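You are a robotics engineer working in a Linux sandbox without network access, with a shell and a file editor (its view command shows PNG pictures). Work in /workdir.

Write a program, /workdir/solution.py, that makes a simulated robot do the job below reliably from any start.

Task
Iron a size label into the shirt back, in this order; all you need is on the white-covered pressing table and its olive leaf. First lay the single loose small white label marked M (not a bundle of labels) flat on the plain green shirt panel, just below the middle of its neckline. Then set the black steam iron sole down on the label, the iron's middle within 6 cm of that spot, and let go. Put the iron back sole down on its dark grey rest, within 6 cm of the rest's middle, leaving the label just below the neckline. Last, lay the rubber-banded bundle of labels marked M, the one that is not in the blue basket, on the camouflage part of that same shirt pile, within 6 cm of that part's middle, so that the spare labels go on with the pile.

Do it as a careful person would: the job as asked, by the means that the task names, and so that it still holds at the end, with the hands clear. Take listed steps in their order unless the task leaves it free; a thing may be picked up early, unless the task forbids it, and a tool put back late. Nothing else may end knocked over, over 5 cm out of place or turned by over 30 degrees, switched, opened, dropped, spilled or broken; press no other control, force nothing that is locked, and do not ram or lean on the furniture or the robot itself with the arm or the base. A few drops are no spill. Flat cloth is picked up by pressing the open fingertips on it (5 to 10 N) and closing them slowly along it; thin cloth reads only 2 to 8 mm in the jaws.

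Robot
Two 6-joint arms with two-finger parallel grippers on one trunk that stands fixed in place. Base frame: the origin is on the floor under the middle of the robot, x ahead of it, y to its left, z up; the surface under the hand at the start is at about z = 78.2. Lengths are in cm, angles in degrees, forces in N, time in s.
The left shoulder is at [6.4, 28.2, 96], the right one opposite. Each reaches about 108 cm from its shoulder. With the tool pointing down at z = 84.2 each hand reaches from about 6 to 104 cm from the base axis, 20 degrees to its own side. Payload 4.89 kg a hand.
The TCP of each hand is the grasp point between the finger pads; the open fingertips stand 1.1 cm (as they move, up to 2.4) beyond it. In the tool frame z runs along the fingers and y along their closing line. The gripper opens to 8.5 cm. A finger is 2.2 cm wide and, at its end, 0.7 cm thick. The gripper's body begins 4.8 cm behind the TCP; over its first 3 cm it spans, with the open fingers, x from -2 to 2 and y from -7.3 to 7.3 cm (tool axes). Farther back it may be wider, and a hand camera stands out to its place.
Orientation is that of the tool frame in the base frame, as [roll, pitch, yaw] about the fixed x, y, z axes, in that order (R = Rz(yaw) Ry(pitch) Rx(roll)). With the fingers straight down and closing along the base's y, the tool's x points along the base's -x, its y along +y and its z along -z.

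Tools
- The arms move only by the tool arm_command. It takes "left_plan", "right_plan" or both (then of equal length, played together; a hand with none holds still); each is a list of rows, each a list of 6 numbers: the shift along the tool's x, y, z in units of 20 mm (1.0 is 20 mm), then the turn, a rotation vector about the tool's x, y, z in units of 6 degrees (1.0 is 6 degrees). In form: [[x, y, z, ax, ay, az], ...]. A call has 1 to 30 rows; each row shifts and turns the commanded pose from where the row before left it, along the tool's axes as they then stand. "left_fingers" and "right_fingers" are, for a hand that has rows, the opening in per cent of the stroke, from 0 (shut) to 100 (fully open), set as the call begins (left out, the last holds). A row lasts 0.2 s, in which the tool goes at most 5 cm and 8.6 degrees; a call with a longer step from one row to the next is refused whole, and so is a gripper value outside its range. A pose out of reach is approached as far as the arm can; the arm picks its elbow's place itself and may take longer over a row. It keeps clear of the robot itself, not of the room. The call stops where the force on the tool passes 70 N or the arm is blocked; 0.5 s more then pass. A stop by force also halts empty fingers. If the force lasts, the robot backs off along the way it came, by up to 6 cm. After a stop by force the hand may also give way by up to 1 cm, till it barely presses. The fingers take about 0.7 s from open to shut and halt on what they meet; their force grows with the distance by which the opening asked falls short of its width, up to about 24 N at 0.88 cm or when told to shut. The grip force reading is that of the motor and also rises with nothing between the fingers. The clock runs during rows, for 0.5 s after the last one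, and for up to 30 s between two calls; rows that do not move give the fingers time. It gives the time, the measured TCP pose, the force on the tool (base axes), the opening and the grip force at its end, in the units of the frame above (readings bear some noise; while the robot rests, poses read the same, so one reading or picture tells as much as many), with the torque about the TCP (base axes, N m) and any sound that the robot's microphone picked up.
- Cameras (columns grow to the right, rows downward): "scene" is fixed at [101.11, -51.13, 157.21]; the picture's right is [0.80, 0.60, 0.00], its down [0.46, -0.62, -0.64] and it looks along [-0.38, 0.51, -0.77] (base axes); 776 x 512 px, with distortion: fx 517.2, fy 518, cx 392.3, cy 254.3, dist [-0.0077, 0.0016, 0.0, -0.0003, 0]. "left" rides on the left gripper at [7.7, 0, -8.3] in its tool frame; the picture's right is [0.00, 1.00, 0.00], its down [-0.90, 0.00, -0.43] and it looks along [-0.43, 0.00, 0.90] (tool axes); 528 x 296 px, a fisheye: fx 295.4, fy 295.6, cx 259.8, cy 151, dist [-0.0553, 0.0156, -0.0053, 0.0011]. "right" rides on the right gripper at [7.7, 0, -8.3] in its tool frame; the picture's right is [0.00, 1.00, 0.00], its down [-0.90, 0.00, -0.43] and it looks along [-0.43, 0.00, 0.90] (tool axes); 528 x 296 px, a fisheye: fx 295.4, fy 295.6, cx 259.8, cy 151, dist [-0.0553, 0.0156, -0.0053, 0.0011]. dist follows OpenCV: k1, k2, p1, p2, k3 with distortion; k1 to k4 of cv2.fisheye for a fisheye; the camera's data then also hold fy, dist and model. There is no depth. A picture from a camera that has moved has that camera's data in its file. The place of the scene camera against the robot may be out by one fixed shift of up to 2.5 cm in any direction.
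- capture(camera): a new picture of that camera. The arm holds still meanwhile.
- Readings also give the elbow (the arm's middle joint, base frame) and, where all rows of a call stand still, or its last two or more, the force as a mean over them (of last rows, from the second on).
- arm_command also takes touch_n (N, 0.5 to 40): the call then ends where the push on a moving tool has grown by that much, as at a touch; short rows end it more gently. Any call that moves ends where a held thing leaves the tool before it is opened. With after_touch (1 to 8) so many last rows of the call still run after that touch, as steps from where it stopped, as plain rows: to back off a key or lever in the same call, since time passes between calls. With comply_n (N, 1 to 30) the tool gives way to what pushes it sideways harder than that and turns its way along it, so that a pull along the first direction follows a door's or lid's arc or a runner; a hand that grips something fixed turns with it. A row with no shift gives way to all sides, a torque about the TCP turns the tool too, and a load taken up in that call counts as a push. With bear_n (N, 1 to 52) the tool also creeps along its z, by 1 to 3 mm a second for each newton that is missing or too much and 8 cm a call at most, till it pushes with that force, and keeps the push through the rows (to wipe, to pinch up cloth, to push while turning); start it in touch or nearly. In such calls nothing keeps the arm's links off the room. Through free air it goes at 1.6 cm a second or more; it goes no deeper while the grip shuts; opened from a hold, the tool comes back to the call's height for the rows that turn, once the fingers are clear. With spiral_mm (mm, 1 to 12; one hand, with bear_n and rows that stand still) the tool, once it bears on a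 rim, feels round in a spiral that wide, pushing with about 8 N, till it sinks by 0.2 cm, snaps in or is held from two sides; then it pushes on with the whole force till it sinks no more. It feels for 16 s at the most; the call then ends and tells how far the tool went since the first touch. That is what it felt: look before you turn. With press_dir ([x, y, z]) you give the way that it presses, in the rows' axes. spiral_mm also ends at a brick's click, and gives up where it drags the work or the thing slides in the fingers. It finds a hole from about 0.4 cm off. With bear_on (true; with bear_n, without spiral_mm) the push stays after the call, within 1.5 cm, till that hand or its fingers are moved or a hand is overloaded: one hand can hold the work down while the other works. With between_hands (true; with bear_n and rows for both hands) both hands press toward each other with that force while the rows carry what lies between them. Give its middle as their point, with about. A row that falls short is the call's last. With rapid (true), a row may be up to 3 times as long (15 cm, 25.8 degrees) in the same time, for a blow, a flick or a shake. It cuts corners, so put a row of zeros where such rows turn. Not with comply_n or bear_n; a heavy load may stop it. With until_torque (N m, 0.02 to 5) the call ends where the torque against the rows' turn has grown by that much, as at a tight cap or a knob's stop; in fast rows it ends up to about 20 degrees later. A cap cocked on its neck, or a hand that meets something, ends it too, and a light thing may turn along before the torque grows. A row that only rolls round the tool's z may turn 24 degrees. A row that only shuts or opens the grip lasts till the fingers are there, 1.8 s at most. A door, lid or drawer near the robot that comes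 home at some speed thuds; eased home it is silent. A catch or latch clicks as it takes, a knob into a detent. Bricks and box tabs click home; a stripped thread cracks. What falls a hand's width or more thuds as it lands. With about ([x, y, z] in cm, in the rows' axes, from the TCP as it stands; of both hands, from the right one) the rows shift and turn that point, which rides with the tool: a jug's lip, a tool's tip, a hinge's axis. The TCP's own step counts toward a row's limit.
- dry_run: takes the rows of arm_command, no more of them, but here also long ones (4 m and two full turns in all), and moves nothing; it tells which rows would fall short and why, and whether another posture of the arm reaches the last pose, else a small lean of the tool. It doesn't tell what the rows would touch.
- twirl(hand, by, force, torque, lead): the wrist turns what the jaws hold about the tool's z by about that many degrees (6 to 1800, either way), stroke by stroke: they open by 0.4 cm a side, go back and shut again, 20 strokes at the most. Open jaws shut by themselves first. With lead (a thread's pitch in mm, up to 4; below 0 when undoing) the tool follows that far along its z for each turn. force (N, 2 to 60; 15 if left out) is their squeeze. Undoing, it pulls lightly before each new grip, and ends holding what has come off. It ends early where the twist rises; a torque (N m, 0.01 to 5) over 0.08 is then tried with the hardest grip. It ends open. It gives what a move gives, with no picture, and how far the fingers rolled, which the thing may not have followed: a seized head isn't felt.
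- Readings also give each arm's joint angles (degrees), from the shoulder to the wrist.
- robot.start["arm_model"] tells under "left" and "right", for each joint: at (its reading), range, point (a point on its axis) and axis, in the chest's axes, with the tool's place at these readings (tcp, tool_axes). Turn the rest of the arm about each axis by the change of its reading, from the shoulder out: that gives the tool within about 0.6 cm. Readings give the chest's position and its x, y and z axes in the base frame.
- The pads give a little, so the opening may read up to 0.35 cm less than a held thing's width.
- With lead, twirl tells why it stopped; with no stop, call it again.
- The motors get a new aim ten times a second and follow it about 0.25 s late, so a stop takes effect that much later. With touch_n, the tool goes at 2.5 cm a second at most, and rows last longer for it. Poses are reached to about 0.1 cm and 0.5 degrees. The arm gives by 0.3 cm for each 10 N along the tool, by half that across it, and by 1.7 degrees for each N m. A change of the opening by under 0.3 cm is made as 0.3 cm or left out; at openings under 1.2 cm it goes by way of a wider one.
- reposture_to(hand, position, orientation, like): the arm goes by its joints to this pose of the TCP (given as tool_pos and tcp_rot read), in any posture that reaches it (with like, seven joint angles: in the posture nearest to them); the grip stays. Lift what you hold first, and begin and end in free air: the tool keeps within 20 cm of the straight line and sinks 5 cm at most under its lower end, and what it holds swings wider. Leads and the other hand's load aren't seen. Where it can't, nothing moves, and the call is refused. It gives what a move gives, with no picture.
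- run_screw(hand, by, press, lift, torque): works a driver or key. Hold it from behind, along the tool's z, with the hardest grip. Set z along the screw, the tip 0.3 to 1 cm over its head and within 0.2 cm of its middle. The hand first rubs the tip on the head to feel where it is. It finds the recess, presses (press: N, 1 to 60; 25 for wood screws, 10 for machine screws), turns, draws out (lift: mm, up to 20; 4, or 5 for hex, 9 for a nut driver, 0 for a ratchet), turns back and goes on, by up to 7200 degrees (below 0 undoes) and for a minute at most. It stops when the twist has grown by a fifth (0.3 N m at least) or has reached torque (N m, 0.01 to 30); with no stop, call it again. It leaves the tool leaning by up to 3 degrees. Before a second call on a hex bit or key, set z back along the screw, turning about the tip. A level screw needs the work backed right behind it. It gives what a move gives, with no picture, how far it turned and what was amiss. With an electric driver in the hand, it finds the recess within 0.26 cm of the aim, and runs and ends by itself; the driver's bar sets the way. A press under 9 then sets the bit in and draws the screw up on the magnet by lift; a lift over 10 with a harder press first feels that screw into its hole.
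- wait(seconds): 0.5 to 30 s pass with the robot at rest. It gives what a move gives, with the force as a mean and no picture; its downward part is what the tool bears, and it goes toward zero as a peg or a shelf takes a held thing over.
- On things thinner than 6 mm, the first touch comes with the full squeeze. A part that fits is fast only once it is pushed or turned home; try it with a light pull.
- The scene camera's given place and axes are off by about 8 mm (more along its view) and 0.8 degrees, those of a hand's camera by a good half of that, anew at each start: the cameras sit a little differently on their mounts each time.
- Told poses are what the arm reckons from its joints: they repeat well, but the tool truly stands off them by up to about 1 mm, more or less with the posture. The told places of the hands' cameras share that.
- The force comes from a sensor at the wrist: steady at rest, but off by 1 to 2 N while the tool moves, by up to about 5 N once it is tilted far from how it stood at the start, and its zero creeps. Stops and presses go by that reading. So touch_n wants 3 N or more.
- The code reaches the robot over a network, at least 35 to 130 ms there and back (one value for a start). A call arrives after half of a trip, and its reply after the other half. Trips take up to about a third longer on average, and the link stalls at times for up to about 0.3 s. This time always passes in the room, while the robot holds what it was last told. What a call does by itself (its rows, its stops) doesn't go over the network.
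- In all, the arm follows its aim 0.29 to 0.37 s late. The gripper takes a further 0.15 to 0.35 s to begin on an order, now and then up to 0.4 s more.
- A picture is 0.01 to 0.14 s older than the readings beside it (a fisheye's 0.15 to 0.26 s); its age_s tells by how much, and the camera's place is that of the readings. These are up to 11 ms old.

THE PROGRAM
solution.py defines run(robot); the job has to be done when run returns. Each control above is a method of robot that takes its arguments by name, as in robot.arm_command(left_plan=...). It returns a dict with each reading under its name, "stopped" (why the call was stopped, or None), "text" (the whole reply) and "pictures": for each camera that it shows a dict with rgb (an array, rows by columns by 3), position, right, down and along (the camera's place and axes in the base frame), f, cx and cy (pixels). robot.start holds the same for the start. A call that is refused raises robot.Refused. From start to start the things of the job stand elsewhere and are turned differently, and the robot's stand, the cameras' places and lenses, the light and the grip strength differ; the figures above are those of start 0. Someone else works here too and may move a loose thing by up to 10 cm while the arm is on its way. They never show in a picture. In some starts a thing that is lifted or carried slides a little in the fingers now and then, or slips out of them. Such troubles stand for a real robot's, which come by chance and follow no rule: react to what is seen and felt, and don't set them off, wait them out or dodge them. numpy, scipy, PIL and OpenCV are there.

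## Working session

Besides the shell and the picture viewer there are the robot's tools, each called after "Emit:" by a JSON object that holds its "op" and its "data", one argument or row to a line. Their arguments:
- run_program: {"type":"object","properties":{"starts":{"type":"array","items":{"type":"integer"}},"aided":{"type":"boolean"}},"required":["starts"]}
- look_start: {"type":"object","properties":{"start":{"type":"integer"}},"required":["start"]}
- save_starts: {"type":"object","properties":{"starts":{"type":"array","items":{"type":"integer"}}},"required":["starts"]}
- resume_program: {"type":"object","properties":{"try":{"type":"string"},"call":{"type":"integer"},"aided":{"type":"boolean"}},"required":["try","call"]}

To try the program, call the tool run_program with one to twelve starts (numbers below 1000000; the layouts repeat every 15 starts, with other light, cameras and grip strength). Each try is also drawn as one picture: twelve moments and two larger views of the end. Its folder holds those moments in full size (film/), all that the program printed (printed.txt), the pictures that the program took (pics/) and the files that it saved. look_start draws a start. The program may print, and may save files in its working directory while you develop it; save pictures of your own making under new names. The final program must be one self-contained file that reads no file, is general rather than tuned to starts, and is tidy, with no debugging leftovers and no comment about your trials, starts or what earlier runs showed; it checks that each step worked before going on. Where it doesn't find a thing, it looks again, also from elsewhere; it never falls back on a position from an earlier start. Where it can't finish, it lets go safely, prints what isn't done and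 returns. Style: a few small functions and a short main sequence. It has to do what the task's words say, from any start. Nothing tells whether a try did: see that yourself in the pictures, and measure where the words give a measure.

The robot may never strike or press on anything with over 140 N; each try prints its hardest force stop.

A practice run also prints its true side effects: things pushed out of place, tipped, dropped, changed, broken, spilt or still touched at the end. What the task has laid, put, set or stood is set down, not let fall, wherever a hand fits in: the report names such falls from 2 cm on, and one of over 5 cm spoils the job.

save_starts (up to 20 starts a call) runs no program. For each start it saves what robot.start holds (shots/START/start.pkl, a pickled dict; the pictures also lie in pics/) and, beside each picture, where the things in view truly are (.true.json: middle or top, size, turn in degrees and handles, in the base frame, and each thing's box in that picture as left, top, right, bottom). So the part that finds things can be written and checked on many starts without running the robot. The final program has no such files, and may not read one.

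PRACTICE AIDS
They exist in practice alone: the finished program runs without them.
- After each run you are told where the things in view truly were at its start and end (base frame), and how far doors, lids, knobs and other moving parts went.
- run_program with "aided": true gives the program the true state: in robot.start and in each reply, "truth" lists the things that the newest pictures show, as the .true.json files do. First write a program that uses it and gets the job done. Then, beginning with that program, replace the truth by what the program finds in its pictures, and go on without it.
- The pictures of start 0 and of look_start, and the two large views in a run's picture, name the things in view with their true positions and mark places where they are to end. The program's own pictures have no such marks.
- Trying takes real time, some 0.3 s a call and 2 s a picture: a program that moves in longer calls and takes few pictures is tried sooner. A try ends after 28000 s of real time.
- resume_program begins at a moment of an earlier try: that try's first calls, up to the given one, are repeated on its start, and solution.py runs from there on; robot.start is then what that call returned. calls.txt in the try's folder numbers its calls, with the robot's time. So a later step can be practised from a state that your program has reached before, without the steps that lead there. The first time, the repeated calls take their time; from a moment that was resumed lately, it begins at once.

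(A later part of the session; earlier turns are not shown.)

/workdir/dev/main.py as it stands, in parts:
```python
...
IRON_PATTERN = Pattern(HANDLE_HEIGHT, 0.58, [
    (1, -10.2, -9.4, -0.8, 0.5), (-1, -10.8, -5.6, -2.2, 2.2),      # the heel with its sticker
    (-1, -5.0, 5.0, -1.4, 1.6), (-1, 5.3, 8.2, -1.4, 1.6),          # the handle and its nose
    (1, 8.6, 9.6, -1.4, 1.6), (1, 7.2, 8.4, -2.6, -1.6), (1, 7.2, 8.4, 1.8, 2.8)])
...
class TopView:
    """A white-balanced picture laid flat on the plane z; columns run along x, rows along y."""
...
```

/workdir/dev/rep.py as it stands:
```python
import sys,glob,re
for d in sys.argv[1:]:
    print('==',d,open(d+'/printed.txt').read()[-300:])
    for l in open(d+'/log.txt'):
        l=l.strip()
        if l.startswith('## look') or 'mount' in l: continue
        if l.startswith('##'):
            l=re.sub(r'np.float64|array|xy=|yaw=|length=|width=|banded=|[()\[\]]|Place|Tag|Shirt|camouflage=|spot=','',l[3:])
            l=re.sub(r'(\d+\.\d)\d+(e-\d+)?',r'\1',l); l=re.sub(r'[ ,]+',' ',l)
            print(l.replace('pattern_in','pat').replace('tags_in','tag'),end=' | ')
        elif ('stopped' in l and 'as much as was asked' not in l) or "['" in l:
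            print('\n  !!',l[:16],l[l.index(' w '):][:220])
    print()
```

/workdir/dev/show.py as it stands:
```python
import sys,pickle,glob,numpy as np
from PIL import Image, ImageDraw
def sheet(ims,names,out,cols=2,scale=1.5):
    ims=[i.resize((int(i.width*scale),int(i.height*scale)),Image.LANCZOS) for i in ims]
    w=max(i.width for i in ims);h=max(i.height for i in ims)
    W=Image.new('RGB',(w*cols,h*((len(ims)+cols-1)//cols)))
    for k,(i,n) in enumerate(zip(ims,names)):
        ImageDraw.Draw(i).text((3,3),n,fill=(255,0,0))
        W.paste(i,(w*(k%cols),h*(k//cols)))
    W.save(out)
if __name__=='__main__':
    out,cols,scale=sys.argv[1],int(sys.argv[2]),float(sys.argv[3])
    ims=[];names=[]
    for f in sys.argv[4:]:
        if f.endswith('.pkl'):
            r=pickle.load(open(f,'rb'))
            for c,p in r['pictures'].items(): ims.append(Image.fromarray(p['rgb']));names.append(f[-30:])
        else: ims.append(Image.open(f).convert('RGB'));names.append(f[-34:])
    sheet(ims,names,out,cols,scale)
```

```bash
cd /workdir && python3 dev/rep.py runs/014_start105 runs/014_start106 runs/014_start108 runs/014_start112
```

```text
== runs/014_start105 Not done: laying the bundle (the bundle does not lie on the camouflage part)

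shirt_in 80.0 27.1 2.2 59.5 23.3 | tag 37.7 14.9 -48.0 5.9 2.9 False | tag 37.7 14.9 -48.0 5.8 2.9 False | carry_label 80.0 27.1 | tag 80.3 27.3 -90.0 5.3 3.0 False | tag 80.1 27.3 -90.0 5.6 2.8 False | pat 78.8 -13.5 17.5 z=79.1 | score 0.8 | pat 78.7 -13.4 17.0 z=79.1 | score 0.8 | least_lean 20 | carry_iron 76.9 26.6 43.1 z=78.2 | pat 77.5 26.8 44.0 z=78.2 | score 0.8 | pat 81.9 -15.9 8.5 z=79.1 | score 0.9 | find_rest 81.9 -15.9 8.5 z=79.1 | pat 77.5 27. 43.5 z=78.2 | score 0.8 | least_lean 25 | carry_iron 79.2 -14.7 8.5 z=79.1 | pat 81.5 -16.0 7.5 z=79.1 | score 0.8 | find_rest 81.5 -16.0 7.5 z=79.1 | pat 78.3 -14.9 8.5 z=79.1 | score 0.8 | shirt_in 80.0 27.1 2.2 59.5 23.2 | tag 80.0 27.3 -90.0 5.7 2.8 False | tag 23.1 -8.3 -29.7 6.1 2.9 True | tag 22.4 -7.8 -29.6 6.0 3.0 True | 
  !! 197.3 r 11 None   w 3.0 35.8  ['right hand out of reach, approached as far as the arm can: row 9 (row 9: the arm would meet the other arm; short by 0.6 cm and 0.0 degrees)']

  !! 202.5 r 3 None {  w 5.48 0.0  ['right hand out of reach, approached as far as the arm can: row 1 (row 1: the arm would meet the other arm; short by 0.6 cm and 0.0 degrees)']
carry_bundle 22.5 16.9 | tag 22.4 16.7 -28.3 6.1 3.2 True | 
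  !! 214.7 r 3 None {  w 3.0 37.9  ['right hand out of reach, approached as far as the arm can: row 1 (row 1: the arm would meet the other arm; short by 1.9 cm and 0.0 degrees)']

  !! 220.3 r 3 None {  w 5.48 0.1  ['right hand out of reach, approached as far as the arm can: row 2 (row 2: the arm would meet the other arm; short by 1.7 cm and 0.0 degrees)']
carry_bundle 22.5 16.9 | tag 22.4 16.7 -26.5 6.1 3.1 True | 
  !! 232.4 r 3 None {  w 3.0 37.7  ['right hand out of reach, approached as far as the arm can: row 1 (row 1: the arm would meet the other arm; short by 1.6 cm and 0.0 degrees)']

  !! 237.7 r 3 None {  w 5.48 0.1  ['right hand out of reach, approached as far as the arm can: row 2 (row 2: the arm would meet the other arm; short by 1.7 cm and 0.0 degrees)']
carry_bundle 22.4 17.2 | tag 22.4 17.0 -26.5 6.1 3.2 True | 
  !! 249.9 r 3 None {  w 3.0 35.3  ['right hand out of reach, approached as far as the arm can: row 1 (row 1: the arm would meet the other arm; short by 1.8 cm and 0.0 degrees)']

  !! 255.2 r 3 None {  w 5.48 0.0  ['right hand out of reach, approached as far as the arm can: row 2 (row 2: the arm would meet the other arm; short by 1.9 cm and 0.0 degrees)']
carry_bundle 22.4 17.3  | tag 22.4 17.0 -25.7 5.9 3.2 True | 
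  !! 267.4 r 3 None {  w 3.0 37.6  ['right hand out of reach, approached as far as the arm can: row 1 (row 1: the arm would meet the other arm; short by 1.7 cm and 0.0 degrees)']

  !! 273.0 r 3 None {  w 5.48 0.0  ['right hand out of reach, approached as far as the arm can: row 2 (row 2: the arm would meet the other arm; short by 1.9 cm and 0.0 degrees)']
carry_bundle 22.5 17.4 | tag 22.3 17.2 -26.5 6.1 3.2 True | 
  !! 285.2 r 3 None {  w 3.0 35.1  ['right hand out of reach, approached as far as the arm can: row 1 (row 1: the arm would meet the other arm; short by 2.0 cm and 0.0 degrees)']

  !! 290.5 r 3 None {  w 5.48 0.1  ['right hand out of reach, approached as far as the arm can: row 2 (row 2: the arm would meet the other arm; short by 1.6 cm and 0.0 degrees)']
carry_bundle 22.3 17.2 | 
  !! 291.4 r 5 None {  w 5.48 0.0  ['right hand out of reach, approached as far as the arm can: row 1 (row 1: the arm would meet the other arm; short by 3.8 cm and 0.0 degrees)']

== runs/014_start106 
shirt_in 80.2 27.2 2.8 59.6 23.4 | tag 37.9 15.1 -47.7 5.9 2.9 False | tag 37.8 14.9 -47.6 5.8 2.9 False | carry_label 80.2 27.0 | tag 80.7 26.8 -87.7 5.4 3.0 False | tag 80.4 26.9 -86.1 5.7 2.9 False | pat 78.6 -13.3 15.5 z=79.1 | score 0.8 | pat 78.6 -13.4 16.0 z=79.1 | score 0.8 | least_lean 20 | carry_iron 77.1 26.2 43.0 z=78.2 | pat 77.5 26.3 43.0 z=78.2 | score 0.8 | pat 81.3 -15.8 7.5 z=79.1 | score 0.9 | find_rest 81.3 -15.8 7.5 z=79.1 | pat 77.5 26.3 43.0 z=78.2 | score 0.8 | least_lean 20 | carry_iron 78.5 -14.5 7.6 z=79.1 | pat 81.3 -15.8 7.0 z=79.1 | score 0.7 | find_rest 81.3 -15.8 7.0 z=79.1 | pat 78.0 -14.7 6.5 z=79.1 | score 0.8 | shirt_in 80.2 27.3 2.8 59.6 23.4 | tag 80.4 26.9 -86.1 5.7 2.8 False | tag 33.2 -0.6 19.9 6.0 3.1 True | tag 33.0 -0.5 21.5 6.1 3.0 True |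 
  !! 211.3 r 9 None {  w 2.04 0.1 stopped in row 9 (right hand): the held thing left the tool; the commanded pose is now the measured one
carry_bundle 33.1 23.4 | tag 33.1 20.5 21.3 6.0 3.3 True | tag 33.2 20.4 18.4 6.1 3.2 True | carry_bundle 59.7 23.4 | tag 60.0 23.4 17.4 5.9 2.9 True | 
== runs/014_start108 Not done: ironing it, putting the iron back, laying the bundle (the iron does not stand on the label)

shirt_in 80.5 17.5 1.9 59.9 13.2 | tag 38.2 5.1 -47.1 5.8 2.9 False | tag 37.9 5.0 -47.9 5.8 2.8 False | carry_label 80.5 17.5 | tag 80.9 18. -88.4 5.4 3.0 False | tag 80.8 17.9 -87.7 5.7 2.9 False | pat 78.3 -23.7 17.5 z=79.1 | score 0.7 | pat 78.4 -23.5 16.5 z=79.1 | score 0.8 | least_lean 10 | 
  !! 93.1 r 21 None {  w 0.0 14.3 stopped in row 8 (right hand): the held thing left the tool; the commanded pose is now the measured one
carry_iron 78.3 -12.4 22.8 z=79.1 | pat 78.8 -11.6 18.0 z=79.1 | score 0.8 | least_lean 10 | 
  !! 113.4 r 15 None   w 0.0 14.2 stopped in row 5 (right hand): the held thing left the tool; the commanded pose is now the measured one
carry_iron 78.4 -3.8 23.4 z=79.1 | pat 79.0 -7.1 24.5 z=79.1 | score 0.8 | pat 79.1 -7.0 23.5 z=79.1 | score 0.8 | least_lean 10 | 
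  !! 137.2 r 13 None   w 0.0 10.2 stopped in row 5 (right hand): the held thing left the tool; the commanded pose is now the measured one
carry_iron 78.6 1.5 28.7 z=79.1 | pat 79.2 -3.1 19.5 z=79.1 | score 0.8 | pat 79.2 -3.2 19.5 z=79.1 | score 0.8 | least_lean 10 | 
  !! 160.2 r 11 None   w 0.0 11.0 stopped in row 5 (right hand): the held thing left the tool; the commanded pose is now the measured one
carry_iron 78.5 5.9 27.8 z=79.1 | pat 79.1 1.5 20.0 z=79.1 | score 0.8 | pat 79.0 1.4 20.0 z=79.1 | score 0.7 | least_lean 10 | 
  !! 183.9 r 8 None {  w 0.0 16.0 stopped in row 4 (right hand): the held thing left the tool; the commanded pose is now the measured one
carry_iron 78.4 9.0 28.7 z=79.1 | pat 79.2 4.9 23.0 z=79.1 | score 0.5 | pat 78.8 4.8 22.0 z=79.1 | score 0.8 | least_lean 10 | 
  !! 207.1 r 7 None {  w 0.0 16.0 stopped in row 4 (right hand): the held thing left the tool; the commanded pose is now the measured one
carry_iron 78.2 11.3 30.4 z=79.1 | pat 79.2 7.4 25.5 z=79.1 | score 0.6 | pat 79.1 7.6 26.5 z=79.1 | score 0.7 | 
== runs/014_start112 Not done: ironing it, putting the iron back, laying the bundle (the iron cannot be carried that far)

shirt_in 79.7 22.5 2.6 59.3 18.3 | tag 37.6 9.9 -47.2 5.9 2.9 False | tag 37.7 9.8 -47.7 5.9 3.0 False | carry_label 79.7 22.6 | tag 80.0 22.5 -90.0 5.3 3.1 False | tag 79.9 22.5 -90.0 5.7 2.9 False | pat 77.4 -22.4 0.0 z=79.1 | score 0.6 | pat 77.3 -23.1 -7.5 z=79.1 | score 0.6 | least_lean 15 | carry_iron 76.5 -22.9 -7.3 z=79.1 | pat 73.4 -21.2 -142.5 z=79.1 | score 0.5 | pat 75.4 -18.0 -171.5 z=79.1 | score 0.7 | 
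```

```bash
cd /workdir && awk '$1+0>74 && $1+0<165' runs/014_start108/log.txt | cut -c1-175 | grep -v '^##'; python3 dev/show.py dev/s.png 2 1.4 runs/014_start112/v0[6-9].pkl
```

```text
74.1 r 12 8.5 {} [74.96, -18.09, 108.83] [-179.7, -0.2, -180.0] F [-0.1, -0.1, 0.0] T [0.0, 0.02, 0.01] w 8.53 0.0  
76.1 r 2 None {} [74.96, -18.09, 108.83] [-179.7, -0.2, -180.0] F [-0.4, -0.2, -0.1] T [0.02, -0.01, 0.01] w 8.53 0.0  
78.3 r 3 8.5 {} [75.39, -24.65, 109.03] [-180.0, 0.2, -162.5] F [-0.2, 0.3, 0.2] T [-0.05, -0.01, 0.02] w 8.53 0.0  
79.4 r 2 None {} [75.38, -24.61, 109.02] [180.0, 0.1, -162.6] F [-0.2, 0.5, -0.1] T [-0.06, 0.0, 0.02] w 8.53 0.1  
81.4 r 3 7.5 {} [75.89, -24.36, 98.96] [-180.0, 9.8, -163.3] F [0.1, 0.0, 0.5] T [-0.01, 0.04, 0.02] w 7.51 0.1  
82.5 r 2 None {} [75.89, -24.32, 98.92] [-180.0, 9.8, -163.3] F [0.1, -0.4, 0.2] T [0.04, 0.04, 0.04] w 7.51 0.1  
86.4 r 6 None {'touch_n': 10} [77.22, -23.93, 91.18] [-180.0, 9.8, -163.3] F [-0.3, -0.4, 0.5] T [0.03, 0.01, 0.01] w 7.51 0.0  
89.1 r 5 0 {} [77.21, -23.85, 91.2] [-180.0, 9.9, -163.2] F [0.1, 2.4, 0.4] T [0.13, -0.09, 0.09] w 3.16 19.9  
91.0 r 6 None {} [77.26, -23.99, 92.92] [-180.0, 9.4, -163.3] F [0.2, 0.9, -21.1] T [-0.19, 0.25, 0.05] w 3.2 19.7  
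93.1 r 21 None {} [77.15, -12.99, 95.75] [-179.4, 11.1, -157.2] F [-0.2, -0.5, -0.2] T [0.08, -0.03, 0.02] w 0.0 14.3 stopped in row 8 (right hand): the held thing left the to
95.6 r 5 7.5 {} [77.2, -13.14, 94.95] [-179.4, 10.8, -157.2] F [-0.2, -0.4, 0.3] T [0.05, 0.0, 0.0] w 7.55 0.1  
96.9 r 3 None {} [75.47, -13.8, 104.78] [-179.4, 10.9, -157.2] F [0.6, 0.1, -0.5] T [-0.02, 0.1, 0.0] w 7.55 0.0  
98.4 r 2 8.5 {} [75.6, -13.55, 108.99] [179.8, 0.0, -157.3] F [-0.2, 0.6, -0.7] T [-0.07, -0.01, 0.0] w 8.53 0.1  
99.5 r 2 None {} [75.61, -13.58, 109.01] [179.8, -0.1, -157.3] F [-0.3, 0.0, -0.4] T [0.01, -0.03, 0.0] w 8.53 0.1  
101.5 r 3 7.5 {} [76.21, -12.63, 98.94] [179.8, 10.0, -162.0] F [-0.1, -0.2, 0.8] T [0.03, 0.04, -0.01] w 7.51 0.1  
102.7 r 2 None {} [76.21, -12.64, 98.95] [179.8, 10.0, -162.0] F [0.1, -0.4, 0.6] T [0.07, 0.05, -0.01] w 7.51 0.0  
106.5 r 6 None {'touch_n': 10} [77.67, -12.05, 91.12] [179.8, 10.0, -162.0] F [0.1, -0.4, 0.3] T [0.05, 0.05, 0.01] w 7.51 0.0  
109.3 r 5 0 {} [77.67, -12.05, 91.12] [179.8, 10.0, -161.8] F [-0.6, 0.0, 0.1] T [0.02, -0.05, 0.13] w 3.2 19.8  
112.1 r 6 None {} [77.53, -12.01, 93.76] [-179.9, 9.9, -162.1] F [0.8, -0.3, -20.4] T [-0.05, 0.31, -0.02] w 3.2 19.6  
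113.4 r 15 None {} [77.23, -4.32, 93.93] [180.0, 10.3, -156.6] F [0.6, -0.6, 0.3] T [0.12, 0.12, 0.01] w 0.0 14.2 stopped in row 5 (right hand): the held thing left the tool; 
117.0 r 5 7.5 {} [77.29, -4.33, 93.87] [179.8, 10.3, -156.5] F [-0.7, 0.1, 0.2] T [-0.03, -0.06, 0.02] w 7.48 0.1  
118.4 r 3 None {} [75.65, -5.07, 103.7] [179.8, 10.4, -156.5] F [0.1, 0.6, 0.0] T [-0.1, 0.04, -0.01] w 7.48 0.1  
120.2 r 2 8.5 {} [75.7, -4.93, 108.93] [-179.8, -0.1, -156.7] F [-0.5, -0.4, 0.0] T [0.06, -0.02, 0.02] w 8.53 0.1  
121.3 r 2 None {} [75.69, -4.93, 108.94] [-179.7, -0.2, -156.7] F [-0.5, -0.2, 0.3] T [0.04, -0.04, 0.0] w 8.53 0.0  
123.0 r 1 8.5 {} [76.31, -8.43, 109.08] [179.6, 0.3, -155.7] F [-0.2, 0.3, 0.1] T [-0.05, 0.01, 0.0] w 8.53 0.0  
124.2 r 2 None {} [76.3, -8.43, 109.0] [179.7, 0.3, -155.7] F [-0.2, 0.0, 0.3] T [0.0, -0.02, -0.01] w 8.53 0.0  
126.1 r 3 7.5 {} [76.55, -8.19, 98.96] [-179.8, 9.6, -156.2] F [-0.3, 0.1, 0.4] T [0.0, -0.03, 0.01] w 7.51 0.1  
127.2 r 2 None {} [76.57, -8.19, 99.0] [-179.9, 9.7, -156.2] F [-0.3, -0.3, 0.6] T [0.04, -0.03, 0.03] w 7.51 0.0  
131.2 r 6 None {'touch_n': 10} [77.98, -7.59, 91.07] [-179.9, 9.7, -156.2] F [-0.1, -0.2, 0.1] T [0.04, 0.01, 0.03] w 7.51 0.1  
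133.7 r 5 0 {} [77.97, -7.56, 91.08] [-179.9, 9.7, -156.1] F [-0.7, 1.4, 0.2] T [0.05, 0.07, 0.09] w 3.2 19.7  
135.6 r 6 None {} [78.02, -7.65, 93.04] [-179.8, 9.3, -156.2] F [0.0, -0.4, -21.1] T [0.0, 0.04, 0.0] w 3.23 19.8  
137.2 r 13 None {} [77.5, 0.91, 94.04] [-179.8, 10.2, -151.3] F [0.0, 0.0, 0.5] T [0.0, 0.05, 0.01] w 0.0 10.2 stopped in row 5 (right hand): the held thing left the tool; the
139.7 r 5 7.5 {} [77.5, 0.87, 94.03] [-179.9, 10.2, -151.3] F [0.1, -0.2, -0.1] T [0.04, 0.03, 0.0] w 7.51 0.1  
141.1 r 3 None {} [75.97, 0.07, 103.9] [-179.9, 10.2, -151.3] F [0.2, -0.1, -0.6] T [0.01, 0.03, 0.03] w 7.51 0.1  
142.6 r 2 8.5 {} [75.97, 0.16, 108.96] [-179.8, 0.1, -151.3] F [-0.8, 0.2, 0.2] T [-0.03, -0.07, 0.01] w 8.53 0.0  
143.7 r 2 None {} [75.96, 0.13, 108.98] [-179.8, 0.0, -151.2] F [-0.4, 0.8, -0.3] T [-0.11, -0.02, 0.03] w 8.53 0.1  
145.8 r 2 8.5 {} [76.41, -4.16, 108.96] [179.9, -0.1, -160.6] F [-0.6, 0.6, -0.1] T [-0.08, -0.06, 0.01] w 8.53 0.0  
146.9 r 2 None {} [76.42, -4.15, 108.99] [179.9, -0.1, -160.6] F [-0.5, 0.5, 0.1] T [-0.07, -0.06, 0.01] w 8.53 0.1  
149.0 r 3 7.5 {} [76.67, -4.13, 99.06] [-180.0, 10.0, -160.6] F [-0.6, 0.5, 0.8] T [-0.08, -0.06, 0.01] w 7.51 0.0  
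150.1 r 2 None {} [76.65, -4.14, 98.98] [179.9, 10.1, -160.6] F [-0.6, 0.2, 0.2] T [-0.03, -0.06, 0.03] w 7.51 0.0  
154.0 r 6 None {'touch_n': 10} [78.06, -3.63, 91.14] [179.9, 10.1, -160.6] F [0.3, 0.3, 0.6] T [-0.05, 0.08, 0.01] w 7.51 0.1  
156.5 r 5 0 {} [78.05, -3.6, 91.14] [179.9, 10.1, -160.6] F [-0.8, 1.2, 0.7] T [0.04, 0.02, 0.05] w 3.2 19.8  
158.4 r 6 None {} [78.03, -3.71, 92.94] [180.0, 9.6, -160.6] F [0.1, -0.3, -21.2] T [-0.08, 0.21, -0.04] w 3.23 20.0  
160.2 r 11 None {} [77.44, 5.31, 94.05] [-179.9, 10.3, -152.2] F [0.1, -0.5, -0.1] T [0.07, 0.05, 0.04] w 0.0 11.0 stopped in row 5 (right hand): the held thing left the tool;
162.7 r 5 7.5 {} [77.45, 5.27, 94.07] [179.9, 10.3, -152.2] F [0.1, -0.1, 0.4] T [0.0, 0.05, -0.01] w 7.48 0.0  
164.0 r 3 None {} [75.82, 4.43, 103.85] [179.9, 10.4, -152.2] F [-0.3, -0.5, -0.6] T [0.1, -0.04, 0.01] w 7.48 0.0  
```

View /workdir/dev/s.png

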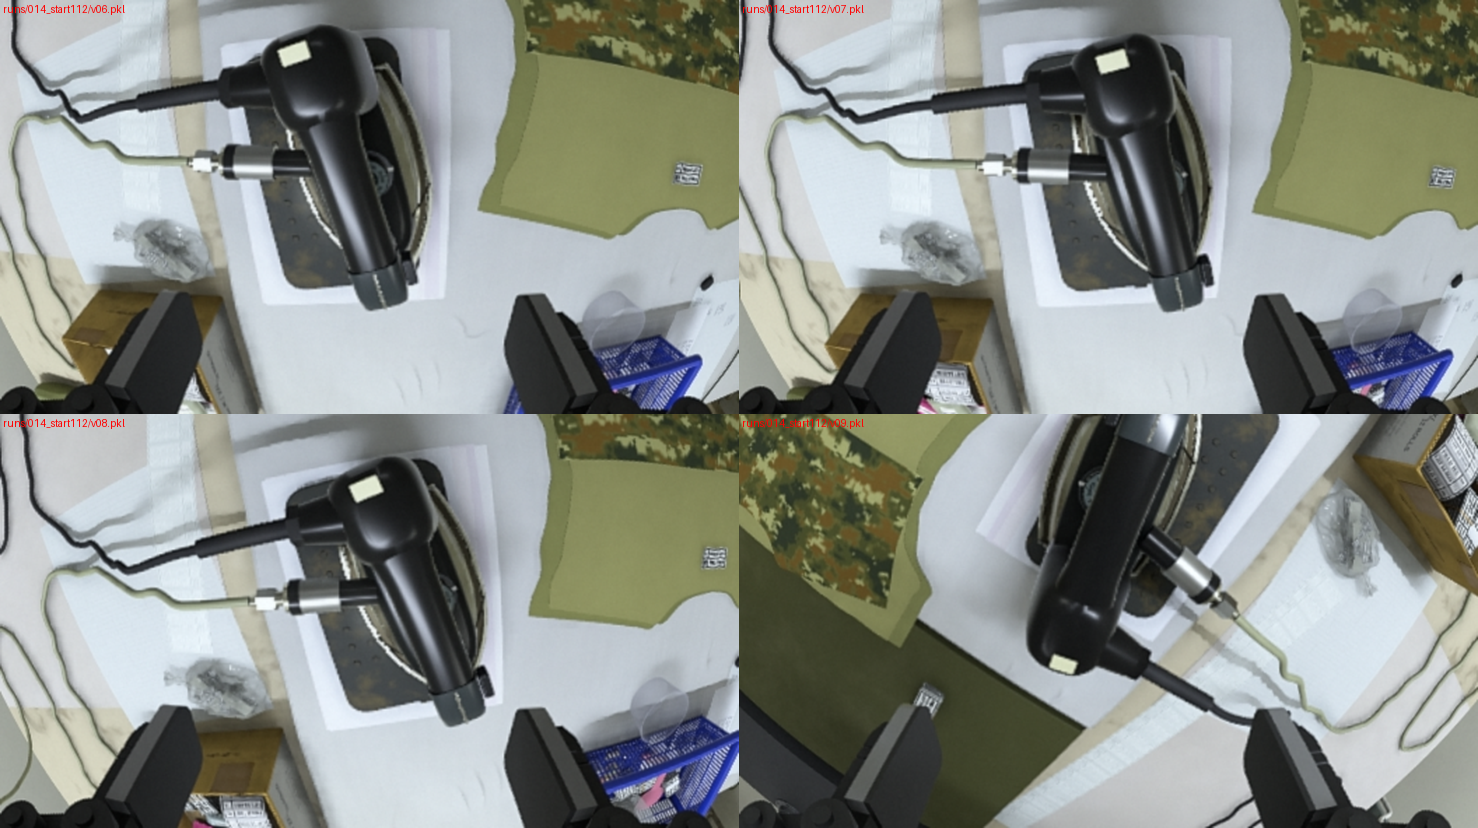

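```bash
cd /workdir && cat > dev/dbg_iron.py <<'E'
import sys,pickle,numpy as np,cv2
sys.path.insert(0,'dev')
import main as M
from PIL import Image
def tile(f,xy,yaw,z=79.1):
    p=list(pickle.load(open(f,'rb'))['pictures'].values())[0]
    cell=0.08
    v=M.TopView(p,xy,16,z+M.HANDLE_HEIGHT,cell)
    rgb=np.clip(np.dstack([v.red,v.green,v.blue]),0,1)
    l=np.where(v.seen,np.clip((v.green-.5)*6,-1,1),0).astype(np.float32)
    mid=len(l)//2; R=cv2.getRotationMatrix2D((mid,mid),yaw,1.0)
    a=(cv2.warpAffine(rgb,R,l.shape)*255).astype(np.uint8).copy(); b=cv2.warpAffine(l,R,l.shape)
    b3=np.dstack([((b+1)*127).astype(np.uint8)]*3).copy(); s=[]
    for sg,*bx in M.IRON_PATTERN.boxes:
        u0,u1,v0,v1=[int(round(e/cell+.5))+mid for e in bx]
        s.append(round(float(sg*b[v0:v1,u0:u1].mean()),2))
        for im in (a,b3): cv2.rectangle(im,(u0,v0),(u1,v1),(255,0,0) if sg>0 else (0,200,255),1)
    print(f,s)
    return np.vstack([a[100:300],b3[100:300]])
if __name__=='__main__':
    T=[tile('runs/014_start112/v%02d.pkl'%i,(78.6,-18.4),17) for i in (6,7,8)]
    Image.fromarray(np.hstack(T)).save('dev/s.png')
E
python3 dev/dbg_iron.py
```

```text
runs/014_start112/v06.pkl [-1.0, 0.9, 0.68, 0.66, 1.0, -0.51, 1.0]
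runs/014_start112/v07.pkl [-1.0, 0.88, 0.68, 0.83, 0.98, 0.1, 1.0]
runs/014_start112/v08.pkl [-1.0, 0.84, 0.68, 0.88, 0.94, 0.27, 1.0]
```

View /workdir/dev/s.png

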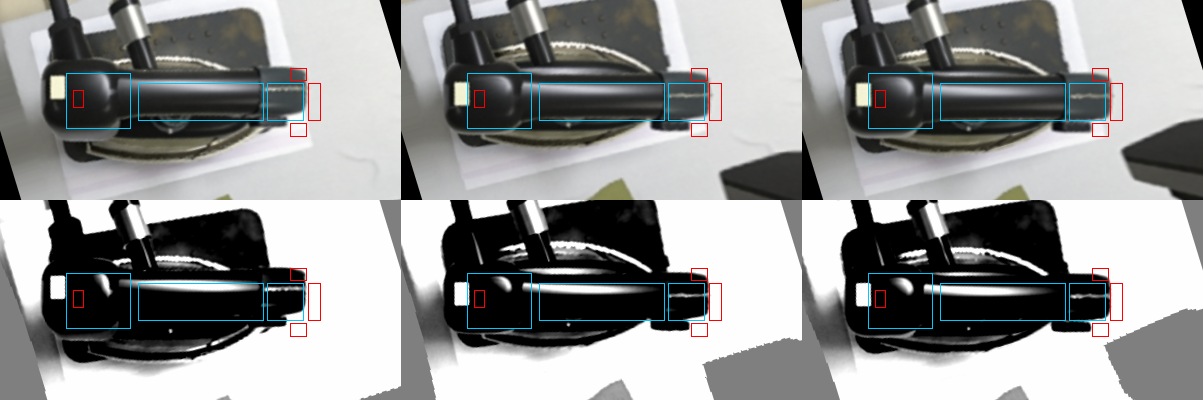

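View /workdir/runs/014_start106/film.png

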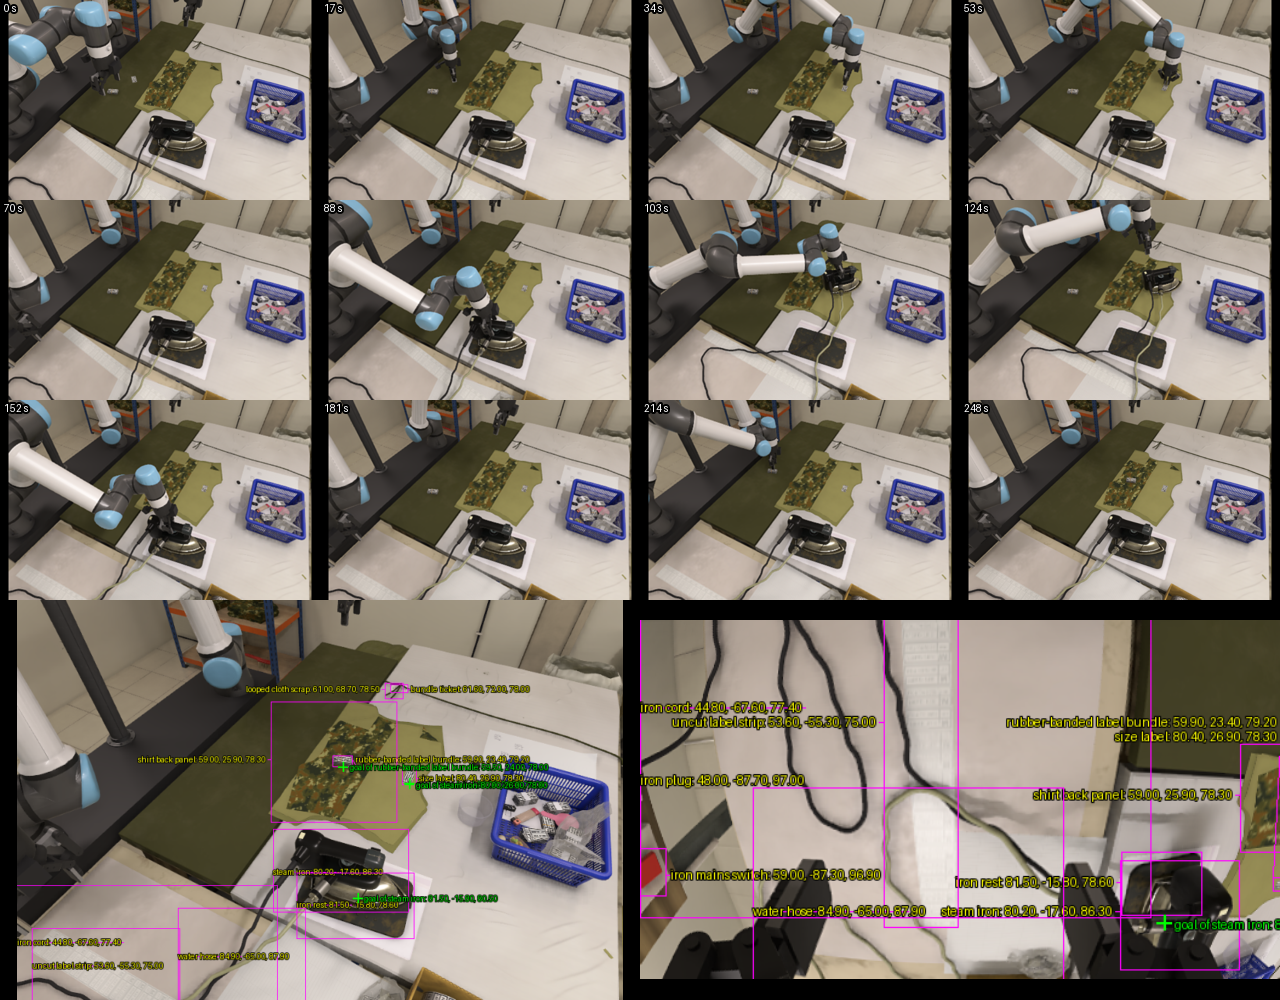

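```bash
cd /workdir && grep mount_error runs/01[34]_*/log.txt | awk -F: '{print $1, $2}' | sed 's/runs.//; s/.log.txt//' | paste - - ; ls dev; sed -n 1,60p dev/ev.py
```

```text
013_start100 ## mount_error [-0.11  0.12 -0.14]	013_start100 ## mount_error [-1.01 -0.18  0.98]
013_start101 ## mount_error [ 0.49  0.34 -0.2 ]	013_start101 ## mount_error [-0.11  0.02  0.34]
013_start102 ## mount_error [ 0.56 -0.47 -0.06]	013_start102 ## mount_error [-0.01  0.15 -0.32]
013_start103 ## mount_error [-0.53 -0.03  0.7 ]	013_start103 ## mount_error [-0.41 -0.13  0.46]
013_start104 ## mount_error [ 0.41  0.14 -0.43]	013_start104 ## mount_error [-0.05  0.08  0.2 ]
013_start109 ## mount_error [-0.42  0.    0.45]	013_start109 ## mount_error [0.45 0.3  0.7 ]
014_start105 ## mount_error [ 0.12  0.21 -0.01]	014_start105 ## mount_error [-0.04 -0.11  0.08]
014_start106 ## mount_error [-0.09  0.2   0.07]	014_start106 ## mount_error [ 0.08  0.38 -0.19]
014_start107 ## mount_error [-0.4  -0.72  1.11]	014_start107 ## mount_error [ 0.6 -0.6  0.4]
014_start108 ## mount_error [-0.13  0.27 -0.14]	014_start108 ## mount_error [0.1  0.35 0.01]
014_start110 ## mount_error [-0.15 -0.55  1.03]	014_start110 ## mount_error [-0.4   0.37 -0.03]
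014_start111 ## mount_error [0.2  0.2  0.42]	014_start111 ## mount_error [ 0.03  0.27 -0.21]
014_start112 ## mount_error [ 0.53 -0.14  0.28]	014_start112 ## mount_error [ 0.77 -0.32  0.06]
014_start113 ## mount_error [-0.04  0.01  0.9 ]	014_start113 ## mount_error [0.36 0.65 0.01]
014_start114 ## mount_error [ 0.48 -0.07  0.57]	014_start114 ## mount_error [-0.43 -0.25  0.54]
d1.py
d2.py
d3.py
d4.py
dbg_iron.py
e1.py
e2.py
e3.py
e4.py
e5.py
e6.py
ev.py
hook.py
lib.py
main.py
reach.py
rep.py
s.png
show.py
vision.py
x1.py
import sys,pickle,json,glob,time
sys.path.insert(0,'dev')
from vision import *
np.set_printoptions(precision=2,suppress=True,sign=' ')
def pose(s,h): return np.array(s[h+'_tool_pos']),Rotation.from_euler('xyz',s[h+'_tcp_rot'],degrees=True)
def truth(i):
    T={}
    for c in('scene','left','right'):
        for t in json.load(open(f'shots/{i}/pics/000_{c}.true.json'))['things']: T.setdefault(t['name'],t)
    return T
def prep(p,s,h,d):
    # tool pose of a later picture from the fixed mount
    p0=s['pictures'][h]; pos0,rot0=pose(s,h)
    C=lambda p: Rotation.from_matrix(np.stack([p['right'],p['down'],p['along']],1))
    rot=C(p)*C(p0).inv()*rot0; pos=p['position']-rot.apply(rot0.inv().apply(p0['position']-pos0))
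    p=dict(p,position=p['position']+rot.apply(d)); p['free']=free_pixels(p,pos,rot,8.5); return p
if __name__=='__main__':
  for i in (8,21,33,35,37):
    s=pickle.load(open(f'shots/{i}/start.pkl','rb')); T=truth(i)
    d={h:mount_error(s['pictures'][h],*pose(s,h)) for h in('left','right')}
    print('==',i,d)
    def P(n):
        r=pickle.load(open(f'runs/009_start{i}/{n}.pkl','rb')); h,p=list(r['pictures'].items())[0]; return prep(p,s,h,d[h])
    c=np.array(T['size label']['centre'][:2]); b=np.array(T['rubber-banded label bundle']['centre'][:2]); by=T['rubber-banded label bundle']['yaw']
    for n,ce,re,z in(('leafL',(40,24),55,78),('leafR',(40,-24),55,78),('label',c,14,78),('bundle',b,14,79.6)):
        o=[]
        for t in find_tags(P(n),ce,re,z):
            k,ref,y=min((('L',c,-47.8),('B',b,by)),key=lambda a:gap(a[1],t.xy)); o.append(f'{k}{t.xy-ref} {wrap(t.yaw-y,180):.0f} {t.length:.1f}x{t.width:.1f} b{t.banded:.2f}')
        print(n,*o,sep='  ')
    g=np.array(T['panel neck area']['top'][:2]); sh=find_shirt(P('shirt'),(70,24))
    print('shirt',sh and (sh.neck-g,round(sh.yaw),sh.camouflage-g+[20.5,2.3]))
    h=np.array(T['steam iron']['handles'][0][:2]); r=np.array(T['iron rest']['centre'][:2])
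    for n in('iron0','iron1','iron2','iron3'):
        t0=time.time(); a,sc=locate(P(n),h+3,25,91.7,HANDLE_PATTERN,0); rr,s2=locate(P(n),h,16,79.1,REST_PATTERN,0)
        print(n,a and f'{turn(a.xy-h,-17)} {a.yaw-17} {sc:.2f}','rest',rr and f'{rr.xy-r} {wrap(rr.yaw-8,180)} {s2:.2f}',round(time.time()-t0,1))
```

```bash
cd /workdir && cat > dev/d5.py <<'E'
from dbg_iron import *
T=[tile('runs/014_start110/v06.pkl',(78.6,-18.4),17),tile('runs/014_start107/v06.pkl',(78.6,-23.4),17),tile('runs/014_start112/v06.pkl',(78.6,-18.4),17)]
Image.fromarray(np.hstack(T)).save('dev/s.png')
for r in (110,107,112):
    p=list(pickle.load(open(f'runs/014_start{r}/v06.pkl','rb'))['pictures'].values())[0]
    print({k:(np.round(v,3) if k not in('rgb','free','model') else getattr(v,'shape',v)) for k,v in p.items()})
E
python3 dev/d5.py; grep -B3 -A3 'look 6' runs/014_start112/log.txt | cut -c1-200
```

```text
runs/014_start110/v06.pkl [0.08, 0.75, 0.58, 0.62, 1.0, 0.98, 1.0]
runs/014_start107/v06.pkl [0.24, 0.75, 0.61, 0.84, 1.0, 0.76, 0.97]
runs/014_start112/v06.pkl [-1.0, 0.9, 0.68, 0.66, 1.0, -0.51, 1.0]
{'position': array([ 67.632, -17.595, 117.279]), 'right': array([-0.,  1.,  0.]), 'down': array([ 0.902, -0.   ,  0.432]), 'along': array([ 0.432,  0.   , -0.902]), 'f': np.float64(295.4), 'cx': np.float64(259.8), 'cy': np.float64(151.0), 'fy': np.float64(295.6), 'dist': array([-0.055,  0.016, -0.005,  0.001]), 'model': 'fisheye', 'age_s': np.float64(0.227), 'rgb': (296, 528, 3), 'free': (296, 528)}
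{'position': array([ 66.785, -18.525, 116.851]), 'right': array([-0.,  1.,  0.]), 'down': array([0.904, 0.   , 0.428]), 'along': array([ 0.428,  0.   , -0.904]), 'f': np.float64(295.4), 'cx': np.float64(259.8), 'cy': np.float64(151.0), 'fy': np.float64(295.6), 'dist': array([-0.055,  0.016, -0.005,  0.001]), 'model': 'fisheye', 'age_s': np.float64(0.22), 'rgb': (296, 528, 3), 'free': (296, 528)}
{'position': array([ 66.653, -18.342, 117.052]), 'right': array([ 0.002,  1.   , -0.004]), 'down': array([0.904, 0.   , 0.428]), 'along': array([ 0.428, -0.005, -0.904]), 'f': np.float64(295.4), 'cx': np.float64(259.8), 'cy': np.float64(151.0), 'fy': np.float64(295.6), 'dist': array([-0.055,  0.016, -0.005,  0.001]), 'model': 'fisheye', 'age_s': np.float64(0.155), 'rgb': (296, 528, 3), 'free': (296, 528)}
68.5 r 12 8.5 {} [75.05, -17.98, 108.73] [-179.6, -0.3, 179.9] F [0.0, -0.3, 0.2] T [0.03, -0.01, -0.04] w 8.53 0.1  
69.6 r 2 None {} [75.04, -18.03, 108.72] [-179.7, -0.2, 179.9] F [0.3, -0.3, 0.0] T [0.04, 0.03, -0.03] w 8.53 0.0  
## mount_error [ 0.77 -0.32  0.06]
## look 6
## pattern_in Place(xy=array([ 77.4, -22.4]), yaw=np.float64(0.0), z=79.1)
## score 0.62
71.6 r 2 8.5 {} [74.41, -22.38, 108.97] [179.9, 0.2, 179.9] F [0.4, 0.3, -0.5] T [-0.04, 0.07, -0.02] w 8.53 0.1  
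```

View /workdir/dev/s.png

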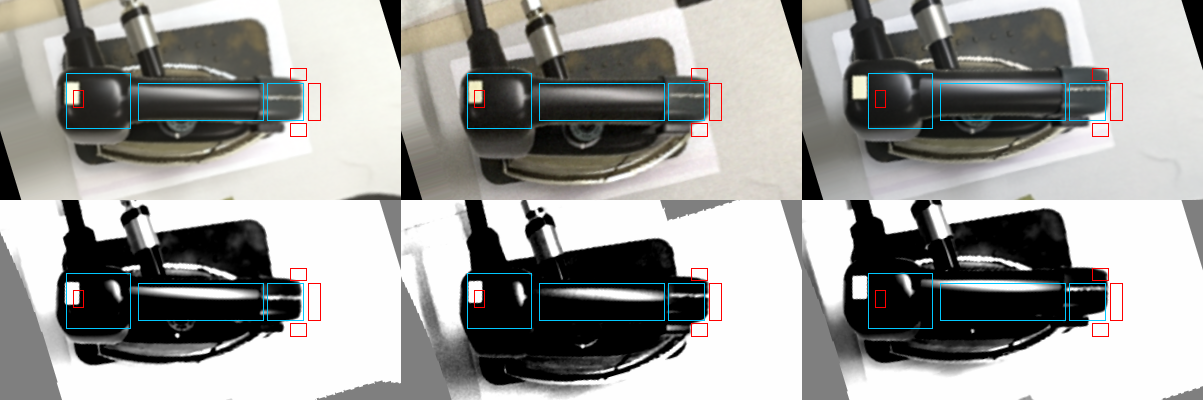

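```bash
cd /workdir && cat > dev/d6.py <<'E'
import pickle,numpy as np,cv2
from PIL import Image
T=[]
for r in (110,112):
    p=list(pickle.load(open(f'runs/014_start{r}/v06.pkl','rb'))['pictures'].values())[0]
    im=cv2.resize(p['rgb'],None,fx=2,fy=2,interpolation=cv2.INTER_CUBIC)
    c,_=cv2.findContours(cv2.resize(1-p['free'],None,fx=2,fy=2),cv2.RETR_EXTERNAL,cv2.CHAIN_APPROX_NONE)
    cv2.drawContours(im,c,-1,(255,0,0),1); T.append(im)
Image.fromarray(np.vstack(T)).save('dev/s.png')
E
python3 dev/d6.py; ls runs/014_start112/pics | head -30
```

```text
000_left.json
000_left.png
000_right.json
000_right.png
000_scene.json
000_scene.png
004_left.json
004_left.png
008_left.json
008_left.png
012_left.json
012_left.png
029_left.json
029_left.png
050_left.json
050_left.png
061_right.json
061_right.png
070_right.json
070_right.png
089_right.json
089_right.png
098_right.json
098_right.png
```

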